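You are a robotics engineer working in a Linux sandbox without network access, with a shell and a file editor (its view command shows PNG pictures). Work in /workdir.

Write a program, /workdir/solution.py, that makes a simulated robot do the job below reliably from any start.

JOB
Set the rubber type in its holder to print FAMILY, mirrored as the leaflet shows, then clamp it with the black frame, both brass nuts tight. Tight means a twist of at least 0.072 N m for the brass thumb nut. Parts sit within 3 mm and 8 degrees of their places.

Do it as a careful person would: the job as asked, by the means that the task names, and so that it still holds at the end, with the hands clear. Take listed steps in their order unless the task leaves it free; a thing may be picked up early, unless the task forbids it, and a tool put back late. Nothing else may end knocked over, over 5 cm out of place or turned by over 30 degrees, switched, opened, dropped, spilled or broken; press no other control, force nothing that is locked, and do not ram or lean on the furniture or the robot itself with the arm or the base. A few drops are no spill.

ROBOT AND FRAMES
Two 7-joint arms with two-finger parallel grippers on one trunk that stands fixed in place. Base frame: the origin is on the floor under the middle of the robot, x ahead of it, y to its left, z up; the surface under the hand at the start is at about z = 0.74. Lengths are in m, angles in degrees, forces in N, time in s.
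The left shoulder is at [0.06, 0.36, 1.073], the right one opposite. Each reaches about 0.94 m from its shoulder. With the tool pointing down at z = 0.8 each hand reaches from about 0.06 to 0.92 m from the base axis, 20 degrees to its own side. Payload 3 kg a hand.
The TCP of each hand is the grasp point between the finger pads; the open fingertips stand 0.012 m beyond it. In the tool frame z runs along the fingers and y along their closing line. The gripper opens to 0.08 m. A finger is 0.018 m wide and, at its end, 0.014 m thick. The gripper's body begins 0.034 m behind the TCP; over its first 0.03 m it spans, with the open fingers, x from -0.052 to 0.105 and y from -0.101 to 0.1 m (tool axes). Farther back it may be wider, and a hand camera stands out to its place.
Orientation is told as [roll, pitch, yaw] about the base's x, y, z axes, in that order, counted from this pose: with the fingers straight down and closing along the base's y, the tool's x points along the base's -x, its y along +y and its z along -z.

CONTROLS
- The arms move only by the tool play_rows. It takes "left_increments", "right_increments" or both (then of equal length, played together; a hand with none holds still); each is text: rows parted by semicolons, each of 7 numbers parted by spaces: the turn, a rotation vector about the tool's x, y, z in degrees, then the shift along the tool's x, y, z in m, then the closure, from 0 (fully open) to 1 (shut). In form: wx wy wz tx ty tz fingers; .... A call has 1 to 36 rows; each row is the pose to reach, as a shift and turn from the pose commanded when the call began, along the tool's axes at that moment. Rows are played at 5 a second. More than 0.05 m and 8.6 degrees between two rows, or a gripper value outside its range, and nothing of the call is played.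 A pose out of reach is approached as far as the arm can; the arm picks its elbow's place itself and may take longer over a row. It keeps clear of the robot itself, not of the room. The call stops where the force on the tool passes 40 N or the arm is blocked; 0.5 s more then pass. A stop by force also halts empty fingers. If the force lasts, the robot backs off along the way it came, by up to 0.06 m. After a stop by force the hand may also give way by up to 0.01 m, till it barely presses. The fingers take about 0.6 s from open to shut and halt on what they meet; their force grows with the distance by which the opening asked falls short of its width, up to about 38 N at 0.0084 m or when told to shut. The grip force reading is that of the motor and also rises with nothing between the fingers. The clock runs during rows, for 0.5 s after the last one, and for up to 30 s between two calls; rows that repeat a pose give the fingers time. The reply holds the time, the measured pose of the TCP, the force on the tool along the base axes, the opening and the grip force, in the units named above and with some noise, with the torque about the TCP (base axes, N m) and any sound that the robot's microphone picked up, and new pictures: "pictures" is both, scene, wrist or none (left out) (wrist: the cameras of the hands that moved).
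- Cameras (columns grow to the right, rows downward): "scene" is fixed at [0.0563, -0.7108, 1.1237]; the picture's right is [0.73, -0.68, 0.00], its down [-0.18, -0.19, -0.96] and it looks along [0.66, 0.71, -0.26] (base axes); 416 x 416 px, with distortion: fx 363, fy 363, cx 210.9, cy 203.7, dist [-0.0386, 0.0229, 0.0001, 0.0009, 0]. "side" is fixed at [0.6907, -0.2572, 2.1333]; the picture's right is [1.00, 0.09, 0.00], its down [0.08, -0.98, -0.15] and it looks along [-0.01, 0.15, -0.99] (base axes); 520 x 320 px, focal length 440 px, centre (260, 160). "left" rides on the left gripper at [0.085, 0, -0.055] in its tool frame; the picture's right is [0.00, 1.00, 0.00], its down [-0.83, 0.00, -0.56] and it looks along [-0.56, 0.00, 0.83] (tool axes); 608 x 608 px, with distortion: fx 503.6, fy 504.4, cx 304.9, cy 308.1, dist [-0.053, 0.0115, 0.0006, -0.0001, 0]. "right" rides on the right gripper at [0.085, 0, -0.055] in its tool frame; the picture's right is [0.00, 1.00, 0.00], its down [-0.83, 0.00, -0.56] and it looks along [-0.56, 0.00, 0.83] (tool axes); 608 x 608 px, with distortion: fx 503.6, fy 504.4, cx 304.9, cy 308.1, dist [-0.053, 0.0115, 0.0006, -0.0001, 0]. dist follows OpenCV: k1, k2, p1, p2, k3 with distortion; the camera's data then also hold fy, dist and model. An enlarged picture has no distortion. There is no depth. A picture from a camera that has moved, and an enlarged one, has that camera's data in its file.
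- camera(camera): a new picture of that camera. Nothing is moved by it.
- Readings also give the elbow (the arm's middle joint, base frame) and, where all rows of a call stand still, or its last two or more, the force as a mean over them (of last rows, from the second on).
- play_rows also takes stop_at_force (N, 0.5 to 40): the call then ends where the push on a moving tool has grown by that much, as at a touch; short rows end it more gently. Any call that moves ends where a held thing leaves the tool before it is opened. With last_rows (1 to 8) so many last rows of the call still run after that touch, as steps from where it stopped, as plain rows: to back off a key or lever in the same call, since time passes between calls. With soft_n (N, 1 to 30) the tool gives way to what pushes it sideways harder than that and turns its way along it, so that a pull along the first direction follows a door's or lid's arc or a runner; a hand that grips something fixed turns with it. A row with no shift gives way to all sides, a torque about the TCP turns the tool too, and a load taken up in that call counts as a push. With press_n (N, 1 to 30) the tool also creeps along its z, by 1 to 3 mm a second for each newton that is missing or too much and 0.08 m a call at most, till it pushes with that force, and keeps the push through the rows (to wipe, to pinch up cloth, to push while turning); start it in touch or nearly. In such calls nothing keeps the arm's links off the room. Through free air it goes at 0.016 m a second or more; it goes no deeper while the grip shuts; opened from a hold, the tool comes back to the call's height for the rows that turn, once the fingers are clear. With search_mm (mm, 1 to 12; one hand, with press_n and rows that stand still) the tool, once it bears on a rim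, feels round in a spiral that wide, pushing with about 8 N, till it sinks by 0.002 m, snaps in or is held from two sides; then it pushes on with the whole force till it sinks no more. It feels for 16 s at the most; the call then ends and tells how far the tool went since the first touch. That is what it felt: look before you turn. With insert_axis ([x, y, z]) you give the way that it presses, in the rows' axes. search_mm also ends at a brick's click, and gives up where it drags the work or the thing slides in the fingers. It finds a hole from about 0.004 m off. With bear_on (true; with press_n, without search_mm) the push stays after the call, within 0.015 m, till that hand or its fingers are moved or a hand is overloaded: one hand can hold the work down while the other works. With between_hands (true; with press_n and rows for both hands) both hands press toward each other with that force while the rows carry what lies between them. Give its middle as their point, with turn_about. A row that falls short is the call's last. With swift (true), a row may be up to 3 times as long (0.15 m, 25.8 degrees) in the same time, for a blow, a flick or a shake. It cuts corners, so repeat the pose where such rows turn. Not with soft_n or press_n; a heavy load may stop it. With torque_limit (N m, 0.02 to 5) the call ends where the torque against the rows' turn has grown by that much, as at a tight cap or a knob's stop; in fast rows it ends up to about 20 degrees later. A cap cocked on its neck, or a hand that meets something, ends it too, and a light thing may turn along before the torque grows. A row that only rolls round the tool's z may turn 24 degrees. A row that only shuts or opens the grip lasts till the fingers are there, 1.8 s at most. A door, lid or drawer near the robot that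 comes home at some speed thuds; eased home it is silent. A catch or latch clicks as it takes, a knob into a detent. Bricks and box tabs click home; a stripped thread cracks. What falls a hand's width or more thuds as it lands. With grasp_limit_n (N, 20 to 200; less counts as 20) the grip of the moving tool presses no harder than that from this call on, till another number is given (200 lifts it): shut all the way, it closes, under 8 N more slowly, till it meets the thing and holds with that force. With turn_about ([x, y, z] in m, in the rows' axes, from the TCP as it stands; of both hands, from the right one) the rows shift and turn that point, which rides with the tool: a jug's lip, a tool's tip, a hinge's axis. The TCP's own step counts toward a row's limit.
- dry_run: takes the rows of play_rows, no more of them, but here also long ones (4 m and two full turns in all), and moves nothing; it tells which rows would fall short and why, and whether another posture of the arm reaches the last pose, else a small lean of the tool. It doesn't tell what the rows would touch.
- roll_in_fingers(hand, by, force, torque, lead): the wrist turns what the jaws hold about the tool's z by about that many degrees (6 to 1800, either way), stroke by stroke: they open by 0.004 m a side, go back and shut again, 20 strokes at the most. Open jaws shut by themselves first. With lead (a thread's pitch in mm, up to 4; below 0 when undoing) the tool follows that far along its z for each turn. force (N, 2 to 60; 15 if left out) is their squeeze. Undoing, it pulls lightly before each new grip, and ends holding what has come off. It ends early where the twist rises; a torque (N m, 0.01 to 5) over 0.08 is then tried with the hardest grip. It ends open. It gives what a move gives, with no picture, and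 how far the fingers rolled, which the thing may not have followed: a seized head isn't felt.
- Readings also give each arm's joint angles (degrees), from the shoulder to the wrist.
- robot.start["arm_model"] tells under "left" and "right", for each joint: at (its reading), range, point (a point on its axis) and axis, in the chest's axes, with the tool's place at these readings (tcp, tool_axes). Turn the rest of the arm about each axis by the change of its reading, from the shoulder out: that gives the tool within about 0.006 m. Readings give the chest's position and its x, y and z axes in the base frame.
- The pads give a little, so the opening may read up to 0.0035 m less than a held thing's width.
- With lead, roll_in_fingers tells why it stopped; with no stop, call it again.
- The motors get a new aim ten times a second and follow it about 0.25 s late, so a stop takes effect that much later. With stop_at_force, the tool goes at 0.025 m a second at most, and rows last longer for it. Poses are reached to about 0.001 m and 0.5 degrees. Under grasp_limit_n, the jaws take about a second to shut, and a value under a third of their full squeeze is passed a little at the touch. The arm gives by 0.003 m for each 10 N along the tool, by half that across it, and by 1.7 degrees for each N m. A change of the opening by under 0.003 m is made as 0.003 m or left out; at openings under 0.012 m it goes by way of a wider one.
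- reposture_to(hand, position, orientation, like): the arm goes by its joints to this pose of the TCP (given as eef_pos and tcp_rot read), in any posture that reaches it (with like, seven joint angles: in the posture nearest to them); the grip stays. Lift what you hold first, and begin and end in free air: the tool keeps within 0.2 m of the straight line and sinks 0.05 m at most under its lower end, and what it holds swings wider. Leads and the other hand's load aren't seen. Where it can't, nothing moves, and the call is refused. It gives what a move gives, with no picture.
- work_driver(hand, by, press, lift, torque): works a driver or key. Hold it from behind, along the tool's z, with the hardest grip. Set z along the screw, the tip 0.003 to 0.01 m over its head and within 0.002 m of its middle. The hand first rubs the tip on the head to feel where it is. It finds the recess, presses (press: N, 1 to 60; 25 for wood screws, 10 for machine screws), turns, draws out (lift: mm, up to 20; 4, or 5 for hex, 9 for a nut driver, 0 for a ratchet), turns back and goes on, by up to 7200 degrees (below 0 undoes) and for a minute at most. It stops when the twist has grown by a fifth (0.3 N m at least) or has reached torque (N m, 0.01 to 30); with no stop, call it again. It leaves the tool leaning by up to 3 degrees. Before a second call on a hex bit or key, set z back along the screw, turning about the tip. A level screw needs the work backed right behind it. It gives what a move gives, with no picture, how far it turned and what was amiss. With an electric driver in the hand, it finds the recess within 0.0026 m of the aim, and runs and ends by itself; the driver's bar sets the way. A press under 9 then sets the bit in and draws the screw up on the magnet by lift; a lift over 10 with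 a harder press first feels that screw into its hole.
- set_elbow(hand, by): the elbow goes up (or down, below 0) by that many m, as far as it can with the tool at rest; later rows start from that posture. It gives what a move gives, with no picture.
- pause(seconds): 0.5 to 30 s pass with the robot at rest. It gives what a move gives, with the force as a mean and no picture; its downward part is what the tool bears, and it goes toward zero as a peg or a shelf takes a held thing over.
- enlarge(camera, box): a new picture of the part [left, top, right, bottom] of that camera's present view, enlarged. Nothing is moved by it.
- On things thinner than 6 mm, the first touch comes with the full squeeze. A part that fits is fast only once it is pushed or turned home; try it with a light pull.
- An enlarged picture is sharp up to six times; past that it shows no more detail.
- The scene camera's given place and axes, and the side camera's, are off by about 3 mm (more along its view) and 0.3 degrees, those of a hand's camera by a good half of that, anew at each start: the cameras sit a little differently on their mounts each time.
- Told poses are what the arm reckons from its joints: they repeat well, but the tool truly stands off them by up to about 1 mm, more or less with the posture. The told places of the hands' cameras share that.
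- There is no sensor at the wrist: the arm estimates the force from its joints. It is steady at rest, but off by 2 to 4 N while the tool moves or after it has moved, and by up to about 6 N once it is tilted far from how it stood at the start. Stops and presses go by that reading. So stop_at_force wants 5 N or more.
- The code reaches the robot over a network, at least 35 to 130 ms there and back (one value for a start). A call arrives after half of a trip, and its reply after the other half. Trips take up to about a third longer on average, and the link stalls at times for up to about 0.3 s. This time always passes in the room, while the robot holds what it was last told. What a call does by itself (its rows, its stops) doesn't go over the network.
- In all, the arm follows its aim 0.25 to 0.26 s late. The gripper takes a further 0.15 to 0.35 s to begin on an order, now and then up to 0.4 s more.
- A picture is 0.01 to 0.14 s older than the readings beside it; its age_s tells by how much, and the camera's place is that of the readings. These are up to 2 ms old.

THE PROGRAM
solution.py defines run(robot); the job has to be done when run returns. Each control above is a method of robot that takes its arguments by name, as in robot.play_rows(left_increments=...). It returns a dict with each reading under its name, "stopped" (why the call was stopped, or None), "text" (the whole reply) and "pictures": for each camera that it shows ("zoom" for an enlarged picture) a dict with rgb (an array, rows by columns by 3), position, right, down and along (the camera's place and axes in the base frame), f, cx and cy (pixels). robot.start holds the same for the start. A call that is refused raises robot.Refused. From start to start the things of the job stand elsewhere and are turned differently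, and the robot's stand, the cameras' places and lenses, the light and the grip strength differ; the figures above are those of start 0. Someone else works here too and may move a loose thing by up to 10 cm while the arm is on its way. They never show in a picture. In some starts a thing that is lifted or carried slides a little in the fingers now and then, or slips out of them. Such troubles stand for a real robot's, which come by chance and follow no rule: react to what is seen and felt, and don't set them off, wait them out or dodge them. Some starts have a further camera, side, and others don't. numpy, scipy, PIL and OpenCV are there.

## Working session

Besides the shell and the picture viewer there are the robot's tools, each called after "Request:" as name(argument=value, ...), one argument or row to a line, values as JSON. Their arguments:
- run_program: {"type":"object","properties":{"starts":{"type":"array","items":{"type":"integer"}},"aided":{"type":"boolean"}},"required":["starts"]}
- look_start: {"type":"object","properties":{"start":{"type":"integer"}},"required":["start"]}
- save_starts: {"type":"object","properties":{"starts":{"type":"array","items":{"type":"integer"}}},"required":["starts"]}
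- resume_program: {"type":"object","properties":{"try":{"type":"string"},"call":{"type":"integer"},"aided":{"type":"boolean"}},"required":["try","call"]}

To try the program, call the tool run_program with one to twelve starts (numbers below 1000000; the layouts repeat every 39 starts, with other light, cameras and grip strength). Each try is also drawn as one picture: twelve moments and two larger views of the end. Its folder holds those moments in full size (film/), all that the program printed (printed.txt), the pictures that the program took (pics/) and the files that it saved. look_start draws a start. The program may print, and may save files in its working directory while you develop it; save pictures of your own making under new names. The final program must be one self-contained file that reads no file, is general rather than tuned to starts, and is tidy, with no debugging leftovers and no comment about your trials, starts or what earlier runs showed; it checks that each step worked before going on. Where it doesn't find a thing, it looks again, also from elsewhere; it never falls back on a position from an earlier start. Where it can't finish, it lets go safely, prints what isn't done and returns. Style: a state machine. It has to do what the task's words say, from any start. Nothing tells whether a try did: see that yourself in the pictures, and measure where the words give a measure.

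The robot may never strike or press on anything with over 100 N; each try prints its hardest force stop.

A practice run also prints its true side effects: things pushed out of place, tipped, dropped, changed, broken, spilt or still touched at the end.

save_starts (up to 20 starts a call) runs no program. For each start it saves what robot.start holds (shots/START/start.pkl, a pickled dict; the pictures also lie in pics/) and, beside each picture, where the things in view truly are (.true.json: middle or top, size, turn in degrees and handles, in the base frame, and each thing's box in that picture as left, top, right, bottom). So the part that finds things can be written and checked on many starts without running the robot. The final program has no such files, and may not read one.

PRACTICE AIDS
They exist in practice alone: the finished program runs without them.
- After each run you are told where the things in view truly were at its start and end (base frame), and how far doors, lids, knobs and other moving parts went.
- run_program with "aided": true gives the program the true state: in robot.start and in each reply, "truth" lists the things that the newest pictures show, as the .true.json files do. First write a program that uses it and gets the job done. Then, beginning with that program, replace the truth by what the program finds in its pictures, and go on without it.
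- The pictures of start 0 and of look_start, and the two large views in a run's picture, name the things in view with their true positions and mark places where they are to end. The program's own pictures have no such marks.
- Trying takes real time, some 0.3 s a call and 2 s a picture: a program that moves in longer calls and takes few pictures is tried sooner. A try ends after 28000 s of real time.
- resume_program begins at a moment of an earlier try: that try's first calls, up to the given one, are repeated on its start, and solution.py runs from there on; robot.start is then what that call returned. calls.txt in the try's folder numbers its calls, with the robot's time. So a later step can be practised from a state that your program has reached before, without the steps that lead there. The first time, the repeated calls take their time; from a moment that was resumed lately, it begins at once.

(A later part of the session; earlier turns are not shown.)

```bash
cd /workdir; ls; wc -l src/*.py; cat build.sh; cat src/g_job.py
```

```text
build.sh
dev
pics
runs
shots
solution.py
src
src_v1
start0
tab.py
tab.txt
tab2.py
   83 src/a_geom.py
  183 src/b_arm.py
  209 src/c_shapes.py
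  230 src/d_vision.py
   58 src/e_parts.py
  328 src/f_things.py
  496 src/g_job.py
 1587 total
#!/bin/bash
# build.sh [dev [resume-file]]
cd /workdir; cat src/[a-z]_*.py > solution.py
if [ "$1" = dev ]; then echo "RESUME = '$2'" >> solution.py; cat dev/hooks.py >> solution.py; fi
python -c "import solution" && wc -l solution.py


# ---------------------------------------------------------------- the job

TOUCH = 8.0
TWISTS = (0.16, 0.16, 0.16, 0.16, 0.11)
LEAD = 0.8
EMPTY = 6 * MM
MOST_PICKS = 12
MOST_TROUBLES = 25


class Trouble(Exception):
    """A move did not end as planned."""


class State(enum.Enum):
    (FIND_BENCH, SURVEY, CHOOSE, REACH, DRAG, LIFT, BRING, SET_DOWN, SEAT, SCREW, CONFIRM, RECHECK, REVIEW, RECOVER,
     FINISH) = range(15)


def expect_no(stop):
    if stop:
        raise Trouble(stop)


def backed(tool, distance):
    return tool @ pose(place=-distance * Z)


class Job:
    """The state machine: each state is the method of its name, and gives the next state."""

    def __init__(self, robot):
        self.refused = robot.Refused
        self.arms = [Arm(robot, 'left'), Arm(robot, 'right')]
        self.bench = Bench()
        self.holder_seen_by = {}
        self.part = self.hold = self.place = self.lost_at = None
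        self.picks = self.troubles = 0
        self.rechecked = False

    def run(self):
        state = State.FIND_BENCH
        while state is not None and self.troubles < MOST_TROUBLES + 5:
            try:
                state = getattr(self, state.name.lower())()
            except (Trouble, self.refused) as trouble:
                print(f'{state.name}: {trouble}')
                self.troubles += 1
                state = State.RECOVER
        undone = [home.name for home in self.bench.free_homes()]
        print('Not in place: ' + ', '.join(undone) + '.' if undone else 'The type is set and clamped.')

    # ------------------------------------------------------------ moving

    @property
    def arm(self):
        """The arm at work; the other one waits aside."""
        return self.arms[0]

    def use(self, arm):
        """Changes arms. Their measures differ a little, so each goes on from the holder as it last saw it."""
        if arm is not self.arm:
            self.park()
            self.holder_seen_by[self.arm] = self.bench.holder
            self.arms.reverse()
            if self.holder_seen_by.get(arm) is not None:
                self.bench.move_holder(self.holder_seen_by[arm])

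    def follow_route(self, goal):
        held = (self.part, self.hold) if self.hold is not None else ()
        expect_no(self.arm.play(self.bench.route(self.arm, goal, *held) + [goal]))

    def park(self):
        """Takes the hand aside, where the arm can also return to its easiest posture."""
        self.follow_route(self.arm.rest)
        if self.arm.strain > 20:
            expect_no(self.arm.unwind())

    def travel(self, goal):
        """Takes the hand to a pose through free air."""
        for attempt in range(3):
            if self.arm.strain > 60 or attempt == 2:
                self.park()
            self.follow_route(goal)
            distance, twist = gap(self.arm.pose, goal)
            if distance < 5 * MM and twist < 2:
                return
        raise Trouble('the arm fell short of its goal')

    def feel(self, goal, stride=5 * MM):
        """Moves gently in a straight line; tells whether the hand touched something on the way."""
        stopped = self.arm.move(goal, stride, stop_at_force=TOUCH)
        if stopped and 'as much as was asked' not in stopped:
            raise Trouble(stopped)
        return bool(stopped)

    def withdraw(self, way):
        expect_no(self.arm.move(shifted(self.arm.pose, HOVER * way), 12 * MM))

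    def let_go(self):
        """Opens the fingers a little and draws them back along themselves."""
        self.part.pose, self.hold = self.arm.pose @ self.hold, None
        self.arm.grip(self.arm.opening + 11 * MM)
        self.withdraw(-self.arm.pose[:3, 2])

    # ------------------------------------------------------------ looking

    def stand_to_see(self, target, distance, yaws, pitch=0.0):
        """Takes the better placed hand to a pose that sees a point for each yaw, and yields at each."""
        ways = list(itertools.product((1, 1.25, 1.5, 1.8), (0, -12), (1, 0.5)))
        plans = []
        for arm in self.arms:
            cost, stations = 3 * (arm is not self.arm), []
            for yaw in sorted(yaws, key=lambda yaw: abs(yaw - lean_and_yaw(arm.pose[:3, :3])[1])):
                tools = np.array([looking_at(target, far * distance, share * yaw, pitch + lean) for far, lean, share in ways])
                good = arm.chain.ease(tools) > 10
                if self.bench.board is not None:
                    good &= clearance(tools, hand_solids(FULL_OPENING), self.bench.obstacles()) > 15 * MM
                cost += good.argmax() if good.any() else 100
                stations += list(tools[good][:1])
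            plans.append((cost + 40 * max(0, -arm.sign * target[1] - 0.1), arm, stations))
        _, arm, stations = min(plans, key=lambda plan: plan[0])
        self.use(arm)
        arm.closure = 0.0
        for station in stations:
            self.travel(station)
            yield

    def look(self, target, distance, yaws, pitch=0.0, width=None):
        """Pictures of a point, one for each yaw of the hand that can be had; enlarged if a width is given."""
        return [self.arm.view(*(target, width) if width else ()) for _ in self.stand_to_see(target, distance, yaws, pitch)]

    def inspect(self, spot, reach=24 * MM):
        """Looks closely at a spot, and notes the nut or piece of type that is there."""
        screens = self.bench.part_solids(margin=MM) + [(self.bench.holder, grown(HOLDER.solids, -MM))]
        views = [view.behind(screens) for view in self.look(spot, 0.2, (-35, 35), width=0.065 + 2 * reach)]
        part = identify(views, spot, reach) if views else None
        if part is None or any(np.linalg.norm(known.centre - part.centre) < 9 * MM for known in self.bench.parts
                               if not isinstance(known, Frame)):
            return None
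        self.bench.add(part)
        return part

    def find_frame(self, views):
        """Finds the frame in wide pictures, and measures it from nearer."""
        centre = self.bench.board[:3, 3] - (HOLDER_HEIGHT - 4 * MM) * Z
        turns = [turn(Z, yaw) for yaw in range(0, 180, 3)]
        guesses = sweep(FRAME, views, turns, centre, 0.3, 3.5 * MM, keep=5)
        rough, agreement = best_fit(FRAME, views, guesses, reaches=(6, 4, 3, 2, 1), doubt=(10, 10, 6, 4, 4, 5))
        if agreement > 0.5:
            near = self.look(rough[:3, 3], 0.3, (-30, 30), 8)
            placing, agreement = fit(FRAME, near, rough, (4, 2, 1.3, 1, 0.7), (10, 10, 6, 4, 4, 5))
            if agreement > 0.65:
                self.bench.add(Frame(placing))

    def search(self, views):
        """Finds the missing parts in wide pictures: each spot that looks like a small thing gets a close look."""
        bench = self.bench
        if Frame in bench.missing():
            self.find_frame(views)
        clutter = Clutter(views, level_grid(bench.board[:3, 3] - 7 * MM * Z, 2 * MM, 230)[60:350])
        clutter.hide([(bench.leaflet @ SLOPE, EASEL), (bench.holder, grown(HOLDER.solids, 4 * MM))]
                     + bench.part_solids(margin=4 * MM))
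        tried = np.zeros(clutter.grid.shape[:2], bool)
        for _ in range(14):
            scores = np.where(tried, 0, clutter.scores())
            if not {Type, Nut} & set(bench.missing()) or scores.max() < 0.36:
                break
            spot = clutter.grid[np.unravel_index(scores.argmax(), scores.shape)]
            part = self.inspect(spot)
            if part is None:
                tried |= np.linalg.norm(clutter.grid - spot, axis=2) < 20 * MM
            else:
                clutter.hide([(part.pose, grown(part.shape.solids, 4 * MM))])

    def measure_holder(self, *views):
        """Measures the holder, which has some play, as this arm sees it from close by; tells whether it could."""
        frame = next((part for part in self.bench.parts if isinstance(part, Frame) and part.home), None)
        screens = self.bench.part_solids(frame, 0.6 * MM)
        views = [view.behind(screens) for view in views]
        guesses = [self.bench.holder @ pose(place=along * MM * X) for along in (0, -1.5, 1.5, -3, 3, -4.5, 4.5)]
        holder, agreement = best_fit(CLAMPED if frame else HOLDER, views, guesses, toll=3, reaches=(3, 1.3, 1, 0.7, 0.5, 0.5),
                                     doubt=(0.7, 3, 1, 0.03, 0.03, 0.7), axes=self.bench.holder[:3, :3])
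        if frame:
            holder = fit(STUDS, views, holder, (1, 0.7, 0.5), (0.7, 0.7, 0.05, 0.01, 0.01, 0.01))[0]
        if agreement > 0.4:
            self.bench.move_holder(holder)
        return agreement > 0.4

    def measure_hold(self, view):
        """Measures how the part sits in the fingers; tells whether it could."""
        part, tool = self.part, view.tool
        placing, agreement = fit(part.shape, [view], tool @ self.hold, (-4, 2, 1.3, 1, 0.7, 0.5, 0.4),
                                 (3, 1, 1.5, 1, 6, 1), tool[:3, :3])
        if agreement < 0.75:
            slides = [pose(turn(Y, pitch) @ turn(Z, yaw), depth * MM * Z) for pitch in range(-60, 61, 15)
                      for yaw, depth in ((0, 0), (0, 7), (0, 14), (-35, 0), (35, 0), (90, 0))]
            guesses = [tool @ slide @ self.hold for slide in slides]
            placing, agreement = best_fit(part.shape, [view], guesses + [placing], reaches=(-6, 3, 2, 1.3, 1, 0.7, 0.5),
                                          doubt=(8, 2, 6, 15, 15, 15), axes=tool[:3, :3])
        if agreement < 0.55:
            return False
        if isinstance(part, Type):
            letter, upright = read_letter([view], placing)
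            part.name, placing = (letter, upright) if letter else (part.name, placing)
        self.hold, part.pose = inverse(tool) @ placing, placing
        return True

    def lose(self, near):
        """Forgets the part at hand, which is not where it was thought to be."""
        self.bench.parts.remove(self.part)
        self.part, self.hold = None, None
        self.lost_at = np.array([*near[:2], np.clip(near[2], self.bench.table + 15 * MM, self.bench.table + 35 * MM)])
        return State.SURVEY

    def look_again(self, reach=16 * MM):
        """Measures the part at hand anew after it was put down or may have been pushed."""
        old = self.part
        state = self.lose(old.centre)
        part = None if isinstance(old, Frame) else self.inspect(self.lost_at, reach)
        if part is None:
            return state
        part.failed_grasps = old.failed_grasps
        return State.CHOOSE

    # ------------------------------------------------------------ states

    def find_bench(self):
        """Finds the holder, and the leaflet that stands behind it."""
        bench = self.bench
        turns = [turn(Z, yaw) for yaw in range(-120, -59, 3)]
        self.arms.sort(key=lambda arm: arm.sign)
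        for arm in self.arms:
            expect_no(arm.unwind())
        for x, y in ((0.66, -0.05), (0.66, 0.15), (0.66, -0.25), (0.52, -0.05)):
            centre = np.array([x, y, 0.765])
            views = self.look(centre, 0.47, (0,), 22)
            guesses = sweep(HOLDER, views, turns, centre, 0.2, 2.5 * MM, keep=3)
            holder, agreement = best_fit(HOLDER, views, guesses, reaches=(5, 3, 2, 1), doubt=(10, 10, 8, 0.03, 0.03, 5))
            if agreement < 0.6:
                continue
            near = self.look(holder[:3, 3] + 0.04 * X, 0.3, (-40, 40), 8)
            holder, _ = fit(HOLDER, near, holder, (4, 2, 1, 0.5, 0.5), (10, 10, 5, 0.03, 0.03, 5))
            centre = carry(holder, [0, 0.23, 0.025])
            views = self.look(centre - 0.06 * X, 0.45, (0,))
            yaws = [turn(Z, yaw) @ holder[:3, :3] for yaw in np.arange(-9, 9.1, 1.5)]
            guesses = sweep(LEAFLET, views, yaws, centre, 0.13, 3 * MM, keep=4)
            leaflet, agreement = best_fit(LEAFLET, views + near, guesses, reaches=(5, 3, 2), doubt=(10, 10, 0.3, 0.1, 0.1, 3))
            if agreement > 0.45:
                bench.board, bench.holder, bench.leaflet = holder, holder, leaflet
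                return State.SURVEY
        print('The holder and the leaflet were not found.')
        return State.FINISH

    def survey(self):
        """Finds what is missing: near where it was lost, all over the board, farther out, and on the holder."""
        bench = self.bench
        middle = bench.board[:3, 3] - 10 * MM * Z
        rounds = [[(middle + [0.07, 0, 0], 0.42, (0,), 14), (middle + [0.05, -0.2, 0], 0.42, (-5, 35), 14),
                   (middle + [0.05, 0.2, 0], 0.42, (-35, 5), 14)],
                  [(middle + [x, y, 0], 0.4, (-30, 30), 14) for y in (0.28, 0, -0.28) for x in (0.1, -0.14)]]
        if self.lost_at is not None:
            rounds.insert(0, [(self.lost_at, 0.34, (-30, 30), 14)])
        for stations in rounds:
            self.search([view for station in stations for view in self.look(*station)])
            if self.lost_at is not None and bench.missing():
                self.inspect(self.lost_at + 10 * MM * Z)
            self.lost_at = None
            if not bench.missing():
                return State.CHOOSE
        for x in np.linspace(-0.12, 0.12, 7):
            if bench.missing():
                self.inspect(carry(bench.holder, [x, 0, 10 * MM]))
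        if bench.missing():
            print('Not every part was found.')
            return State.FINISH
        return State.CHOOSE

    def choose(self):
        """Picks out the part for the next free home; failing that, a piece whose letter is in doubt."""
        homes = self.bench.free_homes()
        if not homes:
            return State.REVIEW if self.rechecked else State.RECHECK
        loose = [part for part in self.bench.parts if part.home is None]
        names = [part.name for part in self.bench.parts]
        parts = [part for part in loose if part.name == homes[0].name]
        parts = parts or [part for part in loose if part.name is None]
        parts = parts or [part for part in loose if isinstance(part, Type) and names.count(part.name) > 1]
        self.picks += 1
        if not parts or self.picks > MOST_PICKS:
            return State.FINISH
        self.part = parts[self.picks // 3 % len(parts)]
        return State.REACH

    def reach(self):
        """Sets the open fingers round the part, after a last look from just over it."""
        bench, part = self.bench, self.part
        grasp = bench.best_grasp(part, self.arms)
        if grasp is None:
            return State.DRAG
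        self.use(grasp.arm)
        arm, local = self.arm, inverse(part.pose) @ grasp.pose
        arm.closure = 1 - grasp.opening / FULL_OPENING
        part.failed_grasps.append(grasp.pose)
        place = bench.best_seat(arm, part, inverse(local))
        if isinstance(part, Frame) and place:
            self.travel(shifted(bench.holder @ place[1] @ local, 35 * MM * Z))
            self.measure_holder(arm.view())
        self.travel(backed(grasp.pose, HOVER))
        view = arm.view() if isinstance(part, Frame) else arm.view(part.centre, 0.07)
        placing, agreement = fit(part.shape, [view.behind(bench.part_solids(part))], part.pose,
                                 (-5, 2, 1.3, 1, 0.7, 0.5), (3, 3, 0.3, 0.3, 0.3, 3))
        if agreement < 0.5 or gap(placing, part.pose)[0] > 8 * MM:
            return self.lose(part.centre)
        part.pose = placing
        tool = placing @ local
        if self.feel(backed(tool, 0.6 * HOVER)) or self.feel(tool):
            if gap(arm.pose, tool)[0] > 3 * MM:
                arm.move(backed(tool, HOVER), 12 * MM)
                return self.look_again()
            arm.move(backed(arm.pose, 1.5 * MM))
        return State.SCREW if part.home else State.LIFT

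    def drag(self):
        """Slides a part that is hemmed in to where there is more room, with the fingertips on its top."""
        plan = None if self.part.threaded else self.bench.best_drag(self.part, self.arms)
        if plan:
            arm, tool, way = plan
            self.use(arm)
            arm.closure = 1.0
            self.travel(shifted(tool, HOVER * Z))
            if self.feel(shifted(tool, 10 * MM * Z)) or self.feel(shifted(tool, -6 * MM * Z), 2 * MM):
                arm.move(shifted(arm.pose, way), 3 * MM, press_n=6)
                self.part.pose = shifted(self.part.pose, way / 2)
            self.withdraw(Z)
        return self.look_again(24 * MM)

    def lift(self):
        """Grips the part and lifts it; a nut that sits wrongly on a stud is unscrewed first."""
        arm, part = self.arm, self.part
        for _ in range(4 if part.threaded else 0):
            if arm.call('roll_in_fingers', hand=arm.side, by=-1800, lead=-LEAD):
                part.pose, part.threaded = pose(place=arm.pose[:3, 3] - 14 * MM * Z), False
                break
        arm.grip(0)
        if arm.opening < EMPTY:
            self.withdraw(Z)
            return self.lose(part.centre)
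        self.hold = part.squared(inverse(arm.pose) @ part.pose)[0]
        part.failed_grasps = []
        self.withdraw(Z)
        return State.BRING

    def bring(self):
        """Takes the part over its home and measures both there; where the hold does not allow that, it is put down."""
        bench, arm, part = self.bench, self.arm, self.part
        for _ in range(3):
            self.place = bench.best_seat(arm, part, self.hold)
            if self.place is None or part.name != bench.free_homes()[0].name:
                break
            hover = shifted(bench.holder @ self.place[1] @ inverse(self.hold), HOVER * Z)
            self.travel(hover)
            view, name = arm.view(), part.name
            if not self.measure_hold(view) or not (isinstance(part, Frame) or self.measure_holder(view)):
                break
            distance, twist = gap(arm.pose @ self.hold, shifted(bench.holder @ self.place[1], HOVER * Z))
            if part.name == name and part.suits(self.hold) and distance < 8 * MM and twist < 8:
                return State.SEAT
        return State.SET_DOWN

    def set_down(self):
        """Puts the part down to grip it anew."""
        self.put_on_table()
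        if isinstance(self.part, Frame):
            self.part.level(np.array([self.bench.table]))
            return State.CHOOSE
        return self.look_again()

    def put_on_table(self):
        """Puts the part on the free table, as upright as the hand can turn it."""
        bench, arm, part = self.bench, self.arm, self.part
        tool = bench.best_set_down(arm, part, self.hold)
        self.travel(shifted(tool, HOVER * Z))
        self.measure_hold(arm.view())
        tool = bench.best_set_down(arm, part, self.hold)
        if gap(arm.pose, shifted(tool, HOVER * Z))[1] > 15 or gap(arm.pose, shifted(tool, HOVER * Z))[0] > 20 * MM:
            self.travel(shifted(tool, HOVER * Z))
        if not self.feel(shifted(tool, 20 * MM * Z)):
            self.feel(tool, 3 * MM)
        self.let_go()

    def height_over_home(self):
        return (self.arm.pose @ self.hold)[2, 3] - (self.bench.holder @ self.place[1])[2, 3]

    def seat(self):
        """Lowers the part into its home in stages; where it bears on a rim, it feels round for the way in."""
        arm, part = self.arm, self.part
        goal = self.bench.holder @ self.place[1] @ inverse(self.hold)
        for height in part.STAGES:
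            if self.feel(shifted(goal, height * MM * Z), 5 * MM if height > 0 else 2 * MM):
                break
        for _ in range(3):
            height = self.height_over_home()
            if height < part.SEATED * MM:
                break
            stopped = arm.play([arm.pose] * 5, press_n=TOUCH, search_mm=2.5, insert_axis=(-arm.pose[2, :3]).round(3).tolist())
            if arm.opening < EMPTY:
                raise Trouble(stopped)
            if height - self.height_over_home() < 1.5 * MM:
                break
        if self.height_over_home() > part.SEATED * MM:
            self.withdraw(Z)
            self.picks += 1
            return State.BRING if self.picks % 3 else State.SET_DOWN
        if isinstance(part, Nut):
            return State.SCREW
        self.let_go()
        return State.CONFIRM

    def screw(self):
        """Runs the nut down its stud until the twist is well over what counts as tight."""
        arm, part = self.arm, self.part
        self.hold = None
        part.pose, part.threaded = self.bench.holder @ self.place[1], True
        for torque in TWISTS:
            stopped = arm.call('roll_in_fingers', hand=arm.side, by=1800, lead=LEAD, torque=torque)
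            if stopped:
                break
        arm.closure = 1 - arm.opening / FULL_OPENING
        self.withdraw(Z)
        if stopped and 'rose to the torque' in stopped:
            return State.CONFIRM
        return self.look_again()

    def confirm(self):
        """Checks in a picture that the part is in its home."""
        bench, part = self.bench, self.part
        part.home, part.pose = self.place[0], bench.holder @ self.place[1]
        view = self.arm.view()
        self.measure_holder(view)
        if not self.is_home(part, [view]):
            return self.look_again()
        self.picks = 0
        print(f'{part.name} is in its place.')
        return State.CHOOSE

    def recheck(self):
        """Goes back to the first nut, in case tightening the second has eased it."""
        self.rechecked = True
        self.part = next(part for part in self.bench.parts if isinstance(part, Nut) and part is not self.part)
        self.place = self.part.home, self.part.home.pose
        return State.REACH

    def is_home(self, part, views):
        screens = self.bench.part_solids(part, -0.3 * MM) + [(self.bench.holder, grown(HOLDER.solids, -0.3 * MM))]
        placing, agreement = fit(part.shape, [view.behind(screens) for view in views], part.pose, (2, 1.3, 1, 0.7, 0.5),
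                                 (1.5, 1.5, 1.5 if len(views) == 1 else 0.3, 1.5, 1.5, 3))
        distance, twist = gap(placing, part.pose)
        return agreement > 0.45 and distance < 2.7 * MM and twist < 7

    def review(self):
        """A last look at the whole stamp."""
        views = self.look(self.bench.holder[:3, 3], 0.27, (-25, 25), 14)
        self.measure_holder(*views)
        for part in self.bench.parts:
            if part.home is not None and not self.is_home(part, views):
                print(f'{part.name} does not seem to be in its place any more.')
        return State.FINISH

    def recover(self):
        """After a move that was stopped: gets the hand clear, and finds out what it still holds."""
        arm, place = self.arm, self.arm.pose[:3, 3]
        arm.play([arm.pose] * 3)
        if self.bench.board is not None and place[2] < self.bench.table + 0.1:
            arm.move(shifted(arm.pose, HOVER * Z), 12 * MM)
        if self.hold is not None and arm.opening < EMPTY:
            self.lose(place)
        if self.troubles >= MOST_TROUBLES:
            return State.FINISH
        if self.hold is not None:
            return State.BRING if self.troubles % 3 else State.SET_DOWN
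        if self.bench.board is None:
            return State.FIND_BENCH
        return State.SURVEY if self.bench.missing() else State.CHOOSE

    def finish(self):
        """Puts down what is still held, and takes the hand away."""
        if self.hold is not None:
            self.put_on_table()
        self.park()


def run(robot):
    Job(robot).run()
```

```bash
cd /workdir; cat src/f_things.py
```

```text
# ---------------------------------------------------------------- the parts

PITCHES = (-27, -18, -9, 0, 12, 24, 35, 46)


class Part:
    """A loose thing of the job. A hold is its pose in the frame of the tool that grips it."""

    FACES = np.array([X, -X, Y, -Y, Z, -Z])
    SETTLES = 22

    def __init__(self, placing):
        self.pose = placing
        self.home, self.threaded = None, False
        self.failed_grasps = []

    @property
    def centre(self):
        return carry(self.pose, self.shape.middle)

    def level(self, heights):
        """Takes the noise out of the pose of a part that rests on one of its faces, at one of these heights."""
        ups = self.UPS @ self.pose[:3, :3].T
        up = ups[ups[:, 2].argmax()]
        if angle(up, Z) < self.LEVEL:
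            self.pose = turned_about(self.pose, swing(up, Z), self.shape.middle)
            rise = min(heights - carry(self.pose, self.shape.corners)[:, 2].min(), key=abs)
            self.pose = shifted(self.pose, Z * rise * (abs(rise) < 3 * MM))

    def squared(self, hold):
        """The hold once the pads have turned the nearest face onto themselves, and by how many degrees they do."""
        faces = self.FACES @ hold[:3, :3].T
        face = faces[faces[:, 1].argmax()]
        hold = turned_about(hold, swing(face, Y), self.shape.middle)
        return shifted(hold, -Y * carry(hold, self.shape.middle)[1]), angle(face, Y)

    def best_rest(self, hold):
        """How to put the part down from a hold so that it ends most nearly upright: a cost and the hand's pitch."""
        ups = self.UPS @ hold[:3, :3].T
        pitch = np.arctan2(ups[:, 0], -ups[:, 2]).clip(*np.radians([PITCHES[0], PITCHES[-1]]))
        tilt = angle(ups, np.c_[np.sin(pitch), 0 * pitch, -np.cos(pitch)]) / self.SETTLES
        cost = 6 * np.round(angle(self.UPS, Z) / 90) + 2 * tilt ** 2 + 20 * (tilt > 1)
        return cost.min(), math.degrees(pitch[cost.argmin()])

    def grasps(self):
        """Tool poses to grip it at, square to its faces and all round, with the opening that each needs."""
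        lines = {(yaw, 0) for yaw in range(0, 360, 10)}
        for x, y, z in self.FACES @ self.pose[:3, :3].T:
            if abs(z) < 0.7:
                lines |= {(round(math.degrees(math.atan2(-x, y))) % 360, round(share * math.degrees(math.asin(z))))
                          for share in (1, 0.5, 0)}
        for yaw, roll in lines:
            up = hand_turn(yaw, 0, roll).T @ self.pose[:3, 2]
            square = round(np.clip(math.degrees(math.atan2(-up[0], -up[2])), PITCHES[0], PITCHES[-1]))
            for pitch in {*PITCHES, square}:
                axes = hand_turn(yaw, pitch, roll)
                local = self.pose[:3, :3].T @ axes
                point = self.grip_point(local)
                width = 2 * abs((self.shape.corners - point) @ local[:, 1]).max()
                yield pose(axes, carry(self.pose, point)), width + (4 if width > 31 * MM else 9) * MM

    def seats(self, homes):
        """For each free home, all the poses in the holder's frame in which the part fills it."""
        return [(home, home.pose @ pose(turn(Z, yaw))) for home in homes if home.name == self.name for yaw in self.yaws]


class Type(Part):
    UPS = np.array([Z, X, -X, turn(X, 101) @ Z, turn(X, -101) @ Z, -Z])
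    LEVEL, DEPTH, ASKEW = 5, 7, 90
    STAGES, SEATED = (26, 15, 8.5, -1.5), 2

    def __init__(self, placing, letter):
        super().__init__(placing)
        self.name = letter

    @property
    def shape(self):
        return TYPES.get(self.name, TYPE)

    @property
    def yaws(self):
        return (0, 180) if self.name == 'I' else (0,)

    def grip_point(self, axes):
        """A point high enough for the pads to keep off the flange."""
        return Z * max(8.7 + 12 * abs(axes[2, 2]) + 9 * abs(axes[2, 0]), 18) * MM * (1 - 0.2 * axes[2, 1] ** 2)

    def suits(self, hold):
        x, _, z = inverse(hold)[:3, 3]
        return abs(hold[1, 1]) > 0.99 and angle(hold[:3, 2], -Z) < 13 and abs(x) < 5 * MM and 17 * MM < z < 32 * MM


class Nut(Part):
    RIM = [turn(Z, yaw) @ X for yaw in range(0, 360, 15)]
    FACES = UPS = np.array([Z, -Z, *RIM])
    LEVEL, DEPTH, ASKEW = 7, 2, 90
    STAGES, SEATED = (26, 16, 9.5, 2), 5.6
    name, shape, yaws = 'nut', NUT, range(0, 360, 30)

    def grip_point(self, axes):
        return NUT.middle - 8 * MM * axes[:, 2]

    def grasps(self):
        """On a stud it is only gripped from straight above."""
        return [(tool, opening) for tool, opening in super().grasps() if not self.threaded or angle(tool[:3, 2], -Z) < 1]

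    def squared(self, hold):
        """A nut has no flats: its own y is first set as near the closing line as can be."""
        return super().squared(hold @ pose(turn(Z, math.degrees(math.atan2(-hold[1, 0], hold[1, 1])))))

    def suits(self, hold):
        return angle(hold[:3, 2], -Z) < 5 and abs(hold[0, 3]) < 2.5 * MM and 11 * MM < hold[2, 3] < 20 * MM


class Frame(Part):
    UPS = np.array([Z])
    LEVEL, DEPTH, ASKEW = 2, 2, 25
    STAGES, SEATED = (35, 27, 17, -1.5), 2
    name, shape, yaws = 'frame', FRAME, (0, 180)

    def grasps(self):
        """Across its width, where the camera sees a hole, or by an end, with one finger in the window."""
        for yaw, pitch in itertools.product((0, 90, 180, 270), (-20, -10, 0, 10, 20)):
            axes = hand_turn(yaw, pitch)
            height = (1.3 + 12 * math.cos(math.radians(pitch)) + 9 * abs(math.sin(math.radians(pitch)))) * MM
            aside = (height - 3 * MM) * axes[:, 2] / axes[2, 2] * (1, 1, 0)
            for along in (-101.6, 101.6) if yaw % 180 else (40 * np.sign(axes[0, 0]), 0):
                yield self.pose @ pose(axes, along * MM * X + height * Z + aside), 60 * MM

    def squared(self, hold):
        return hold, 0.0

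    def suits(self, hold):
        return abs(hold[1, 1]) > 0.99 and angle(hold[:3, 2], -Z) < 6 and -60 * MM < hold[0, 3] < -28 * MM


Home = namedtuple('Home', 'name pose')
HOMES = [Home(letter, pose(place=((2.5 - index) * PITCH, 0, -POCKET_DEPTH))) for index, letter in enumerate(WORD)]
HOMES += [Home('frame', pose(place=(0, 0, FLANGE_HEIGHT - POCKET_DEPTH)))]
HOMES += [Home('nut', pose(place=(x, 0, FLANGE_HEIGHT - POCKET_DEPTH + FRAME_HEIGHT))) for x in (STUD_X, -STUD_X)]


def identify(views, spot, reach):
    """The nut or piece of type that close pictures show near a spot; None if they show neither."""
    rises = np.arange(-12, 12.1, 3) * MM
    guesses = sweep(PLAIN_NUT, views, NUT_TURNS, spot - 6 * MM * Z, reach, 1.2 * MM, rises, 5)
    nut, as_nut = best_fit(PLAIN_NUT, views, guesses)
    block, as_block = None, 0.0
    for turns in (USUAL_TYPE_TURNS, OTHER_TYPE_TURNS):
        if as_nut < 0.8 and as_block < 0.72:
            guesses = sweep(TYPE, views, turns, spot, reach, 1.2 * MM, rises, 8)
            block, as_block = best_fit(TYPE, views, guesses + [block] * (block is not None))
    if max(as_nut, as_block) < 0.62:
        return None
    if as_block > as_nut:
        letter, block = read_letter(views, block)
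        return Type(fit(TYPES.get(letter, TYPE), views, block, (1.3, 1, 0.7, 0.5))[0], letter)
    over = turned_about(nut, turn(nut[:3, 0], 180), NUT.middle)
    top, bottom = ring_strength(views, nut), ring_strength(views, over)
    evidence = (0 if top is None else top - 0.45) - (0 if bottom is None else bottom - 0.45)
    return Nut(nut if evidence >= 0 else over)


# ---------------------------------------------------------------- the bench and plans on it

Grasp = namedtuple('Grasp', 'cost arm pose opening')
HOVER = 45 * MM


class Bench:
    """What is known of the table and the things on it. The board's pose is that of the holder as first seen."""

    def __init__(self):
        self.board = self.holder = self.leaflet = None
        self.parts = []

    @property
    def table(self):
        return self.board[2, 3] - HOLDER_HEIGHT - BOARD_HEIGHT

    def add(self, part):
        part.level(self.table + np.array([0, BOARD_HEIGHT]))
        x, y, z = carry(inverse(self.holder), part.centre)
        part.threaded = isinstance(part, Nut) and math.hypot(abs(x) - STUD_X, y) < 4 * MM and z > 0
        self.parts.append(part)

    def move_holder(self, holder):
        """Notes a new pose of the holder, and of all that is in it."""
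        for part in self.parts:
            if part.home is not None:
                part.pose = holder @ inverse(self.holder) @ part.pose
        self.holder = holder

    def missing(self):
        """The kinds of part of which too few are known."""
        return [kind for kind, count in ((Type, len(WORD)), (Frame, 1), (Nut, 2))
                if sum(isinstance(part, kind) for part in self.parts) < count]

    def free_homes(self):
        return [home for home in HOMES if not any(part.home is home for part in self.parts)]

    def part_solids(self, but=None, margin=0.0):
        return [(part.pose, grown(part.shape.solids, margin)) for part in self.parts if part is not but]

    def obstacles(self, but=None):
        """All that stands on the table and the board."""
        easel = [] if self.leaflet is None else [(self.leaflet @ SLOPE, EASEL)]
        return [(self.holder, HOLDER.solids)] + easel + self.part_solids(but)

    def route(self, arm, goal, part=None, hold=None):
        """Poses that lead a hand, and the part that it holds, to a goal: up, over all low things, and down."""
        if self.board is None:
            return arm.path([arm.pose, goal])[0]
        bodies = [(np.eye(4), hand_solids(arm.opening))] + ([(hold, part.shape.solids)] if part else [])
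        corners = np.vstack([carry(frame, corners_of(solids)) for frame, solids in bodies])
        routes = []
        for back, rise in itertools.product((0.25, 0.13, 0.06, -0.03), (0.06, 0.09, 0.14)):
            ends = [shifted(end, [min(0, self.board[0, 3] + back - end[0, 3]), 0,
                                  max(0, self.table + rise - carry(end, corners)[:, 2].min())]) for end in (arm.pose, goal)]
            up, over, down = arm.path([arm.pose, *ends, goal])
            poses = np.array([*ends, *over])
            room = min(min(clearance(poses @ frame, solids, self.obstacles(part)).min() for frame, solids in bodies),
                       min(carry(step, corners)[:, 2].min() for step in poses) - self.table - 0.045)
            routes.append((min(room, 8 * MM) - 4 * MM * (arm.chain.ease(poses[::2]).min() < 0), up + over + down))
            if routes[-1][0] == 8 * MM:
                break
        return max(routes, key=lambda route: route[0])[1]

    def best_seat(self, arm, part, hold):
        """The free home that an arm fills most easily from a hold, and the part's pose there; None if it can't."""
        seats = part.seats(self.free_homes()) if part.suits(hold) else []
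        if not seats:
            return None
        tools = self.holder @ np.array([seat for _, seat in seats]) @ inverse(hold)
        ease = np.minimum(arm.chain.ease(tools), arm.chain.ease([shifted(tool, HOVER * Z) for tool in tools]))
        wrist = arm.chain.solve(tools)[0][:, 6]
        return seats[(ease - abs(wrist) / 10).argmax()] if ease.max() > 8 else None

    def best_grasp(self, part, arms):
        """The grasp that is clear of all else, within reach, and leaves least to do before the part is home."""
        options, direct = [], {}
        for tool, opening in part.grasps():
            hold, skew = part.squared(inverse(tool) @ part.pose)
            cost = (skew / 10) ** 2 + (angle(tool[:3, 2], -Z) / 45) ** 2
            cost += sum(8 * (gap(tool, failed)[1] < 20) for failed in part.failed_grasps)
            detour = 5 + part.best_rest(hold)[0]
            for arm in arms:
                key = arm.side, *np.round(hold[:3, :3].ravel() * 4)
                if part.suits(hold) and key not in direct:
                    direct[key] = self.best_seat(arm, part, hold) is not None
                ahead = 0 if part.suits(hold) and direct[key] and skew < 8 else detour
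                options.append(Grasp(cost + ahead + 0.3 * (arm is not arms[0]), arm, tool, opening))
        options.sort(key=lambda grasp: grasp.cost)
        best = None
        while options and (best is None or options[0].cost < best.cost):
            batch, options = options[:150], options[150:]
            for arm in arms:
                for grasp in self.workable(part, [grasp for grasp in batch if grasp.arm is arm]):
                    best = grasp if best is None or grasp.cost < best.cost else best
        return best

    def workable(self, part, grasps):
        """Those of one arm's grasps that can be made, lifted clear of the ground, at a cost for what is tight."""
        if not grasps:
            return []
        tools = np.array([grasp.pose for grasp in grasps])
        solids = np.array([hand_solids(grasp.opening) for grasp in grasps])
        lift = np.zeros(len(grasps))
        for _ in range(8):
            low = clearance(tools, solids, [(self.board, GROUND)]) < 1.2 * MM
            tools[low, 2, 3] += MM
            lift += low
        way = [tools @ pose(place=-share * HOVER * Z) for share in (0, 0.3, 0.6, 1)]
        room = np.min([clearance(poses, solids, self.obstacles(part)) for poses in way], 0)
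        room[low | (clearance(way[1], solids, [(self.board, GROUND)]) < 1.2 * MM)] = -1
        free = np.flatnonzero(room > 1 * MM)
        if not len(free):
            return []
        chain = grasps[0].arm.chain
        ease = np.minimum(chain.ease(tools[free]), chain.ease(way[-1][free]))
        costs = 4 * (1 - room[free] / 7 / MM).clip(0) ** 2 + 4 * (1 - ease / 20).clip(0) ** 2
        costs += (lift[free] / part.DEPTH) ** 2
        return [grasps[index]._replace(cost=grasps[index].cost + cost, pose=tools[index])
                for index, cost, easy in zip(free, costs, ease > 4) if easy]

    def best_drag(self, part, arms):
        """For a part that is hemmed in: an arm, its pose with the shut fingertips on the part, and the way to more room."""
        others = self.obstacles(part)
        ways = [35 * MM * turn(Z, yaw) @ X for yaw in range(0, 360, 10)]
        gains = []
        for way in ways:
            poses = np.array([shifted(part.pose, share * way) for share in (0, 0.15, 0.3, 0.6, 1)])
            rooms = np.array([clearance(poses, part.shape.solids, [other]) for other in others + [(self.board, GROUND[1:])]])
            squeeze = (rooms[:, :1].clip(None, 0) - rooms).max()
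            gains.append(rooms[:-1, -1].clip(None, 25 * MM).sum() - 20 * squeeze)
        way = ways[np.argmax(gains)]
        top = np.array([*part.centre[:2] - way[:2] / 8, carry(part.pose, part.shape.corners)[:, 2].max()])
        turns = [hand_turn(yaw, pitch) for pitch in (0, -15, 15) for yaw in range(0, 360, 15)]
        tools = np.array([pose(axes, top - 12 * MM * axes[:, 2]) for axes in turns])
        room = np.min([clearance([shifted(tool, shift) for tool in tools], hand_solids(0), others) for shift in (0, way)], 0)
        for arm in arms:
            good = (room > 2 * MM) & (arm.chain.ease(tools) > 15)
            if good.any():
                return arm, tools[np.argmax(good + room.clip(0, 6 * MM))], way
        return None

    def best_set_down(self, arm, part, hold):
        """The tool pose at which to let go of a part on the free table in front of the board."""
        pitch = part.best_rest(hold)[1]
        solids = hand_solids(min(arm.opening + 12 * MM, FULL_OPENING))
        corners = np.vstack([carry(hold, part.shape.corners), corners_of(grown(solids, 0.7 * MM))])
        tools, costs = [], []
        for yaw in range(0, 360, 15):
            axes = hand_turn(yaw, pitch)
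            height = self.table - (corners @ axes[2]).min()
            askew = min(angle(axes @ hold[:3, 1], self.holder[:3, :3] @ turn(Z, way) @ Y) for way in part.yaws)
            for back, aside in itertools.product((0.175, 0.24), (0, 0.07, -0.07, 0.14, -0.14)):
                place = np.array([self.board[0, 3] - back, self.board[1, 3] / 2 + aside, 0]) - axes @ carry(hold, part.shape.middle)
                tools.append(pose(axes, [*place[:2], height]))
                costs.append((askew / part.ASKEW) ** 2 + 5 * (back + abs(aside)))
        tools = np.array(tools)
        others = self.obstacles(part) + [(self.board, GROUND[1:])]
        room = np.minimum(clearance(tools, solids, others), clearance(tools @ hold, part.shape.solids, others) - 25 * MM)
        ease = arm.chain.ease(tools)
        costs = costs + 4 * (1 - room / 20 / MM).clip(0) ** 2 + 4 * (1 - ease / 25).clip(0) ** 2
        return tools[(costs + 100 * (room < 3 * MM) + 100 * (ease < 5)).argmin()]
```

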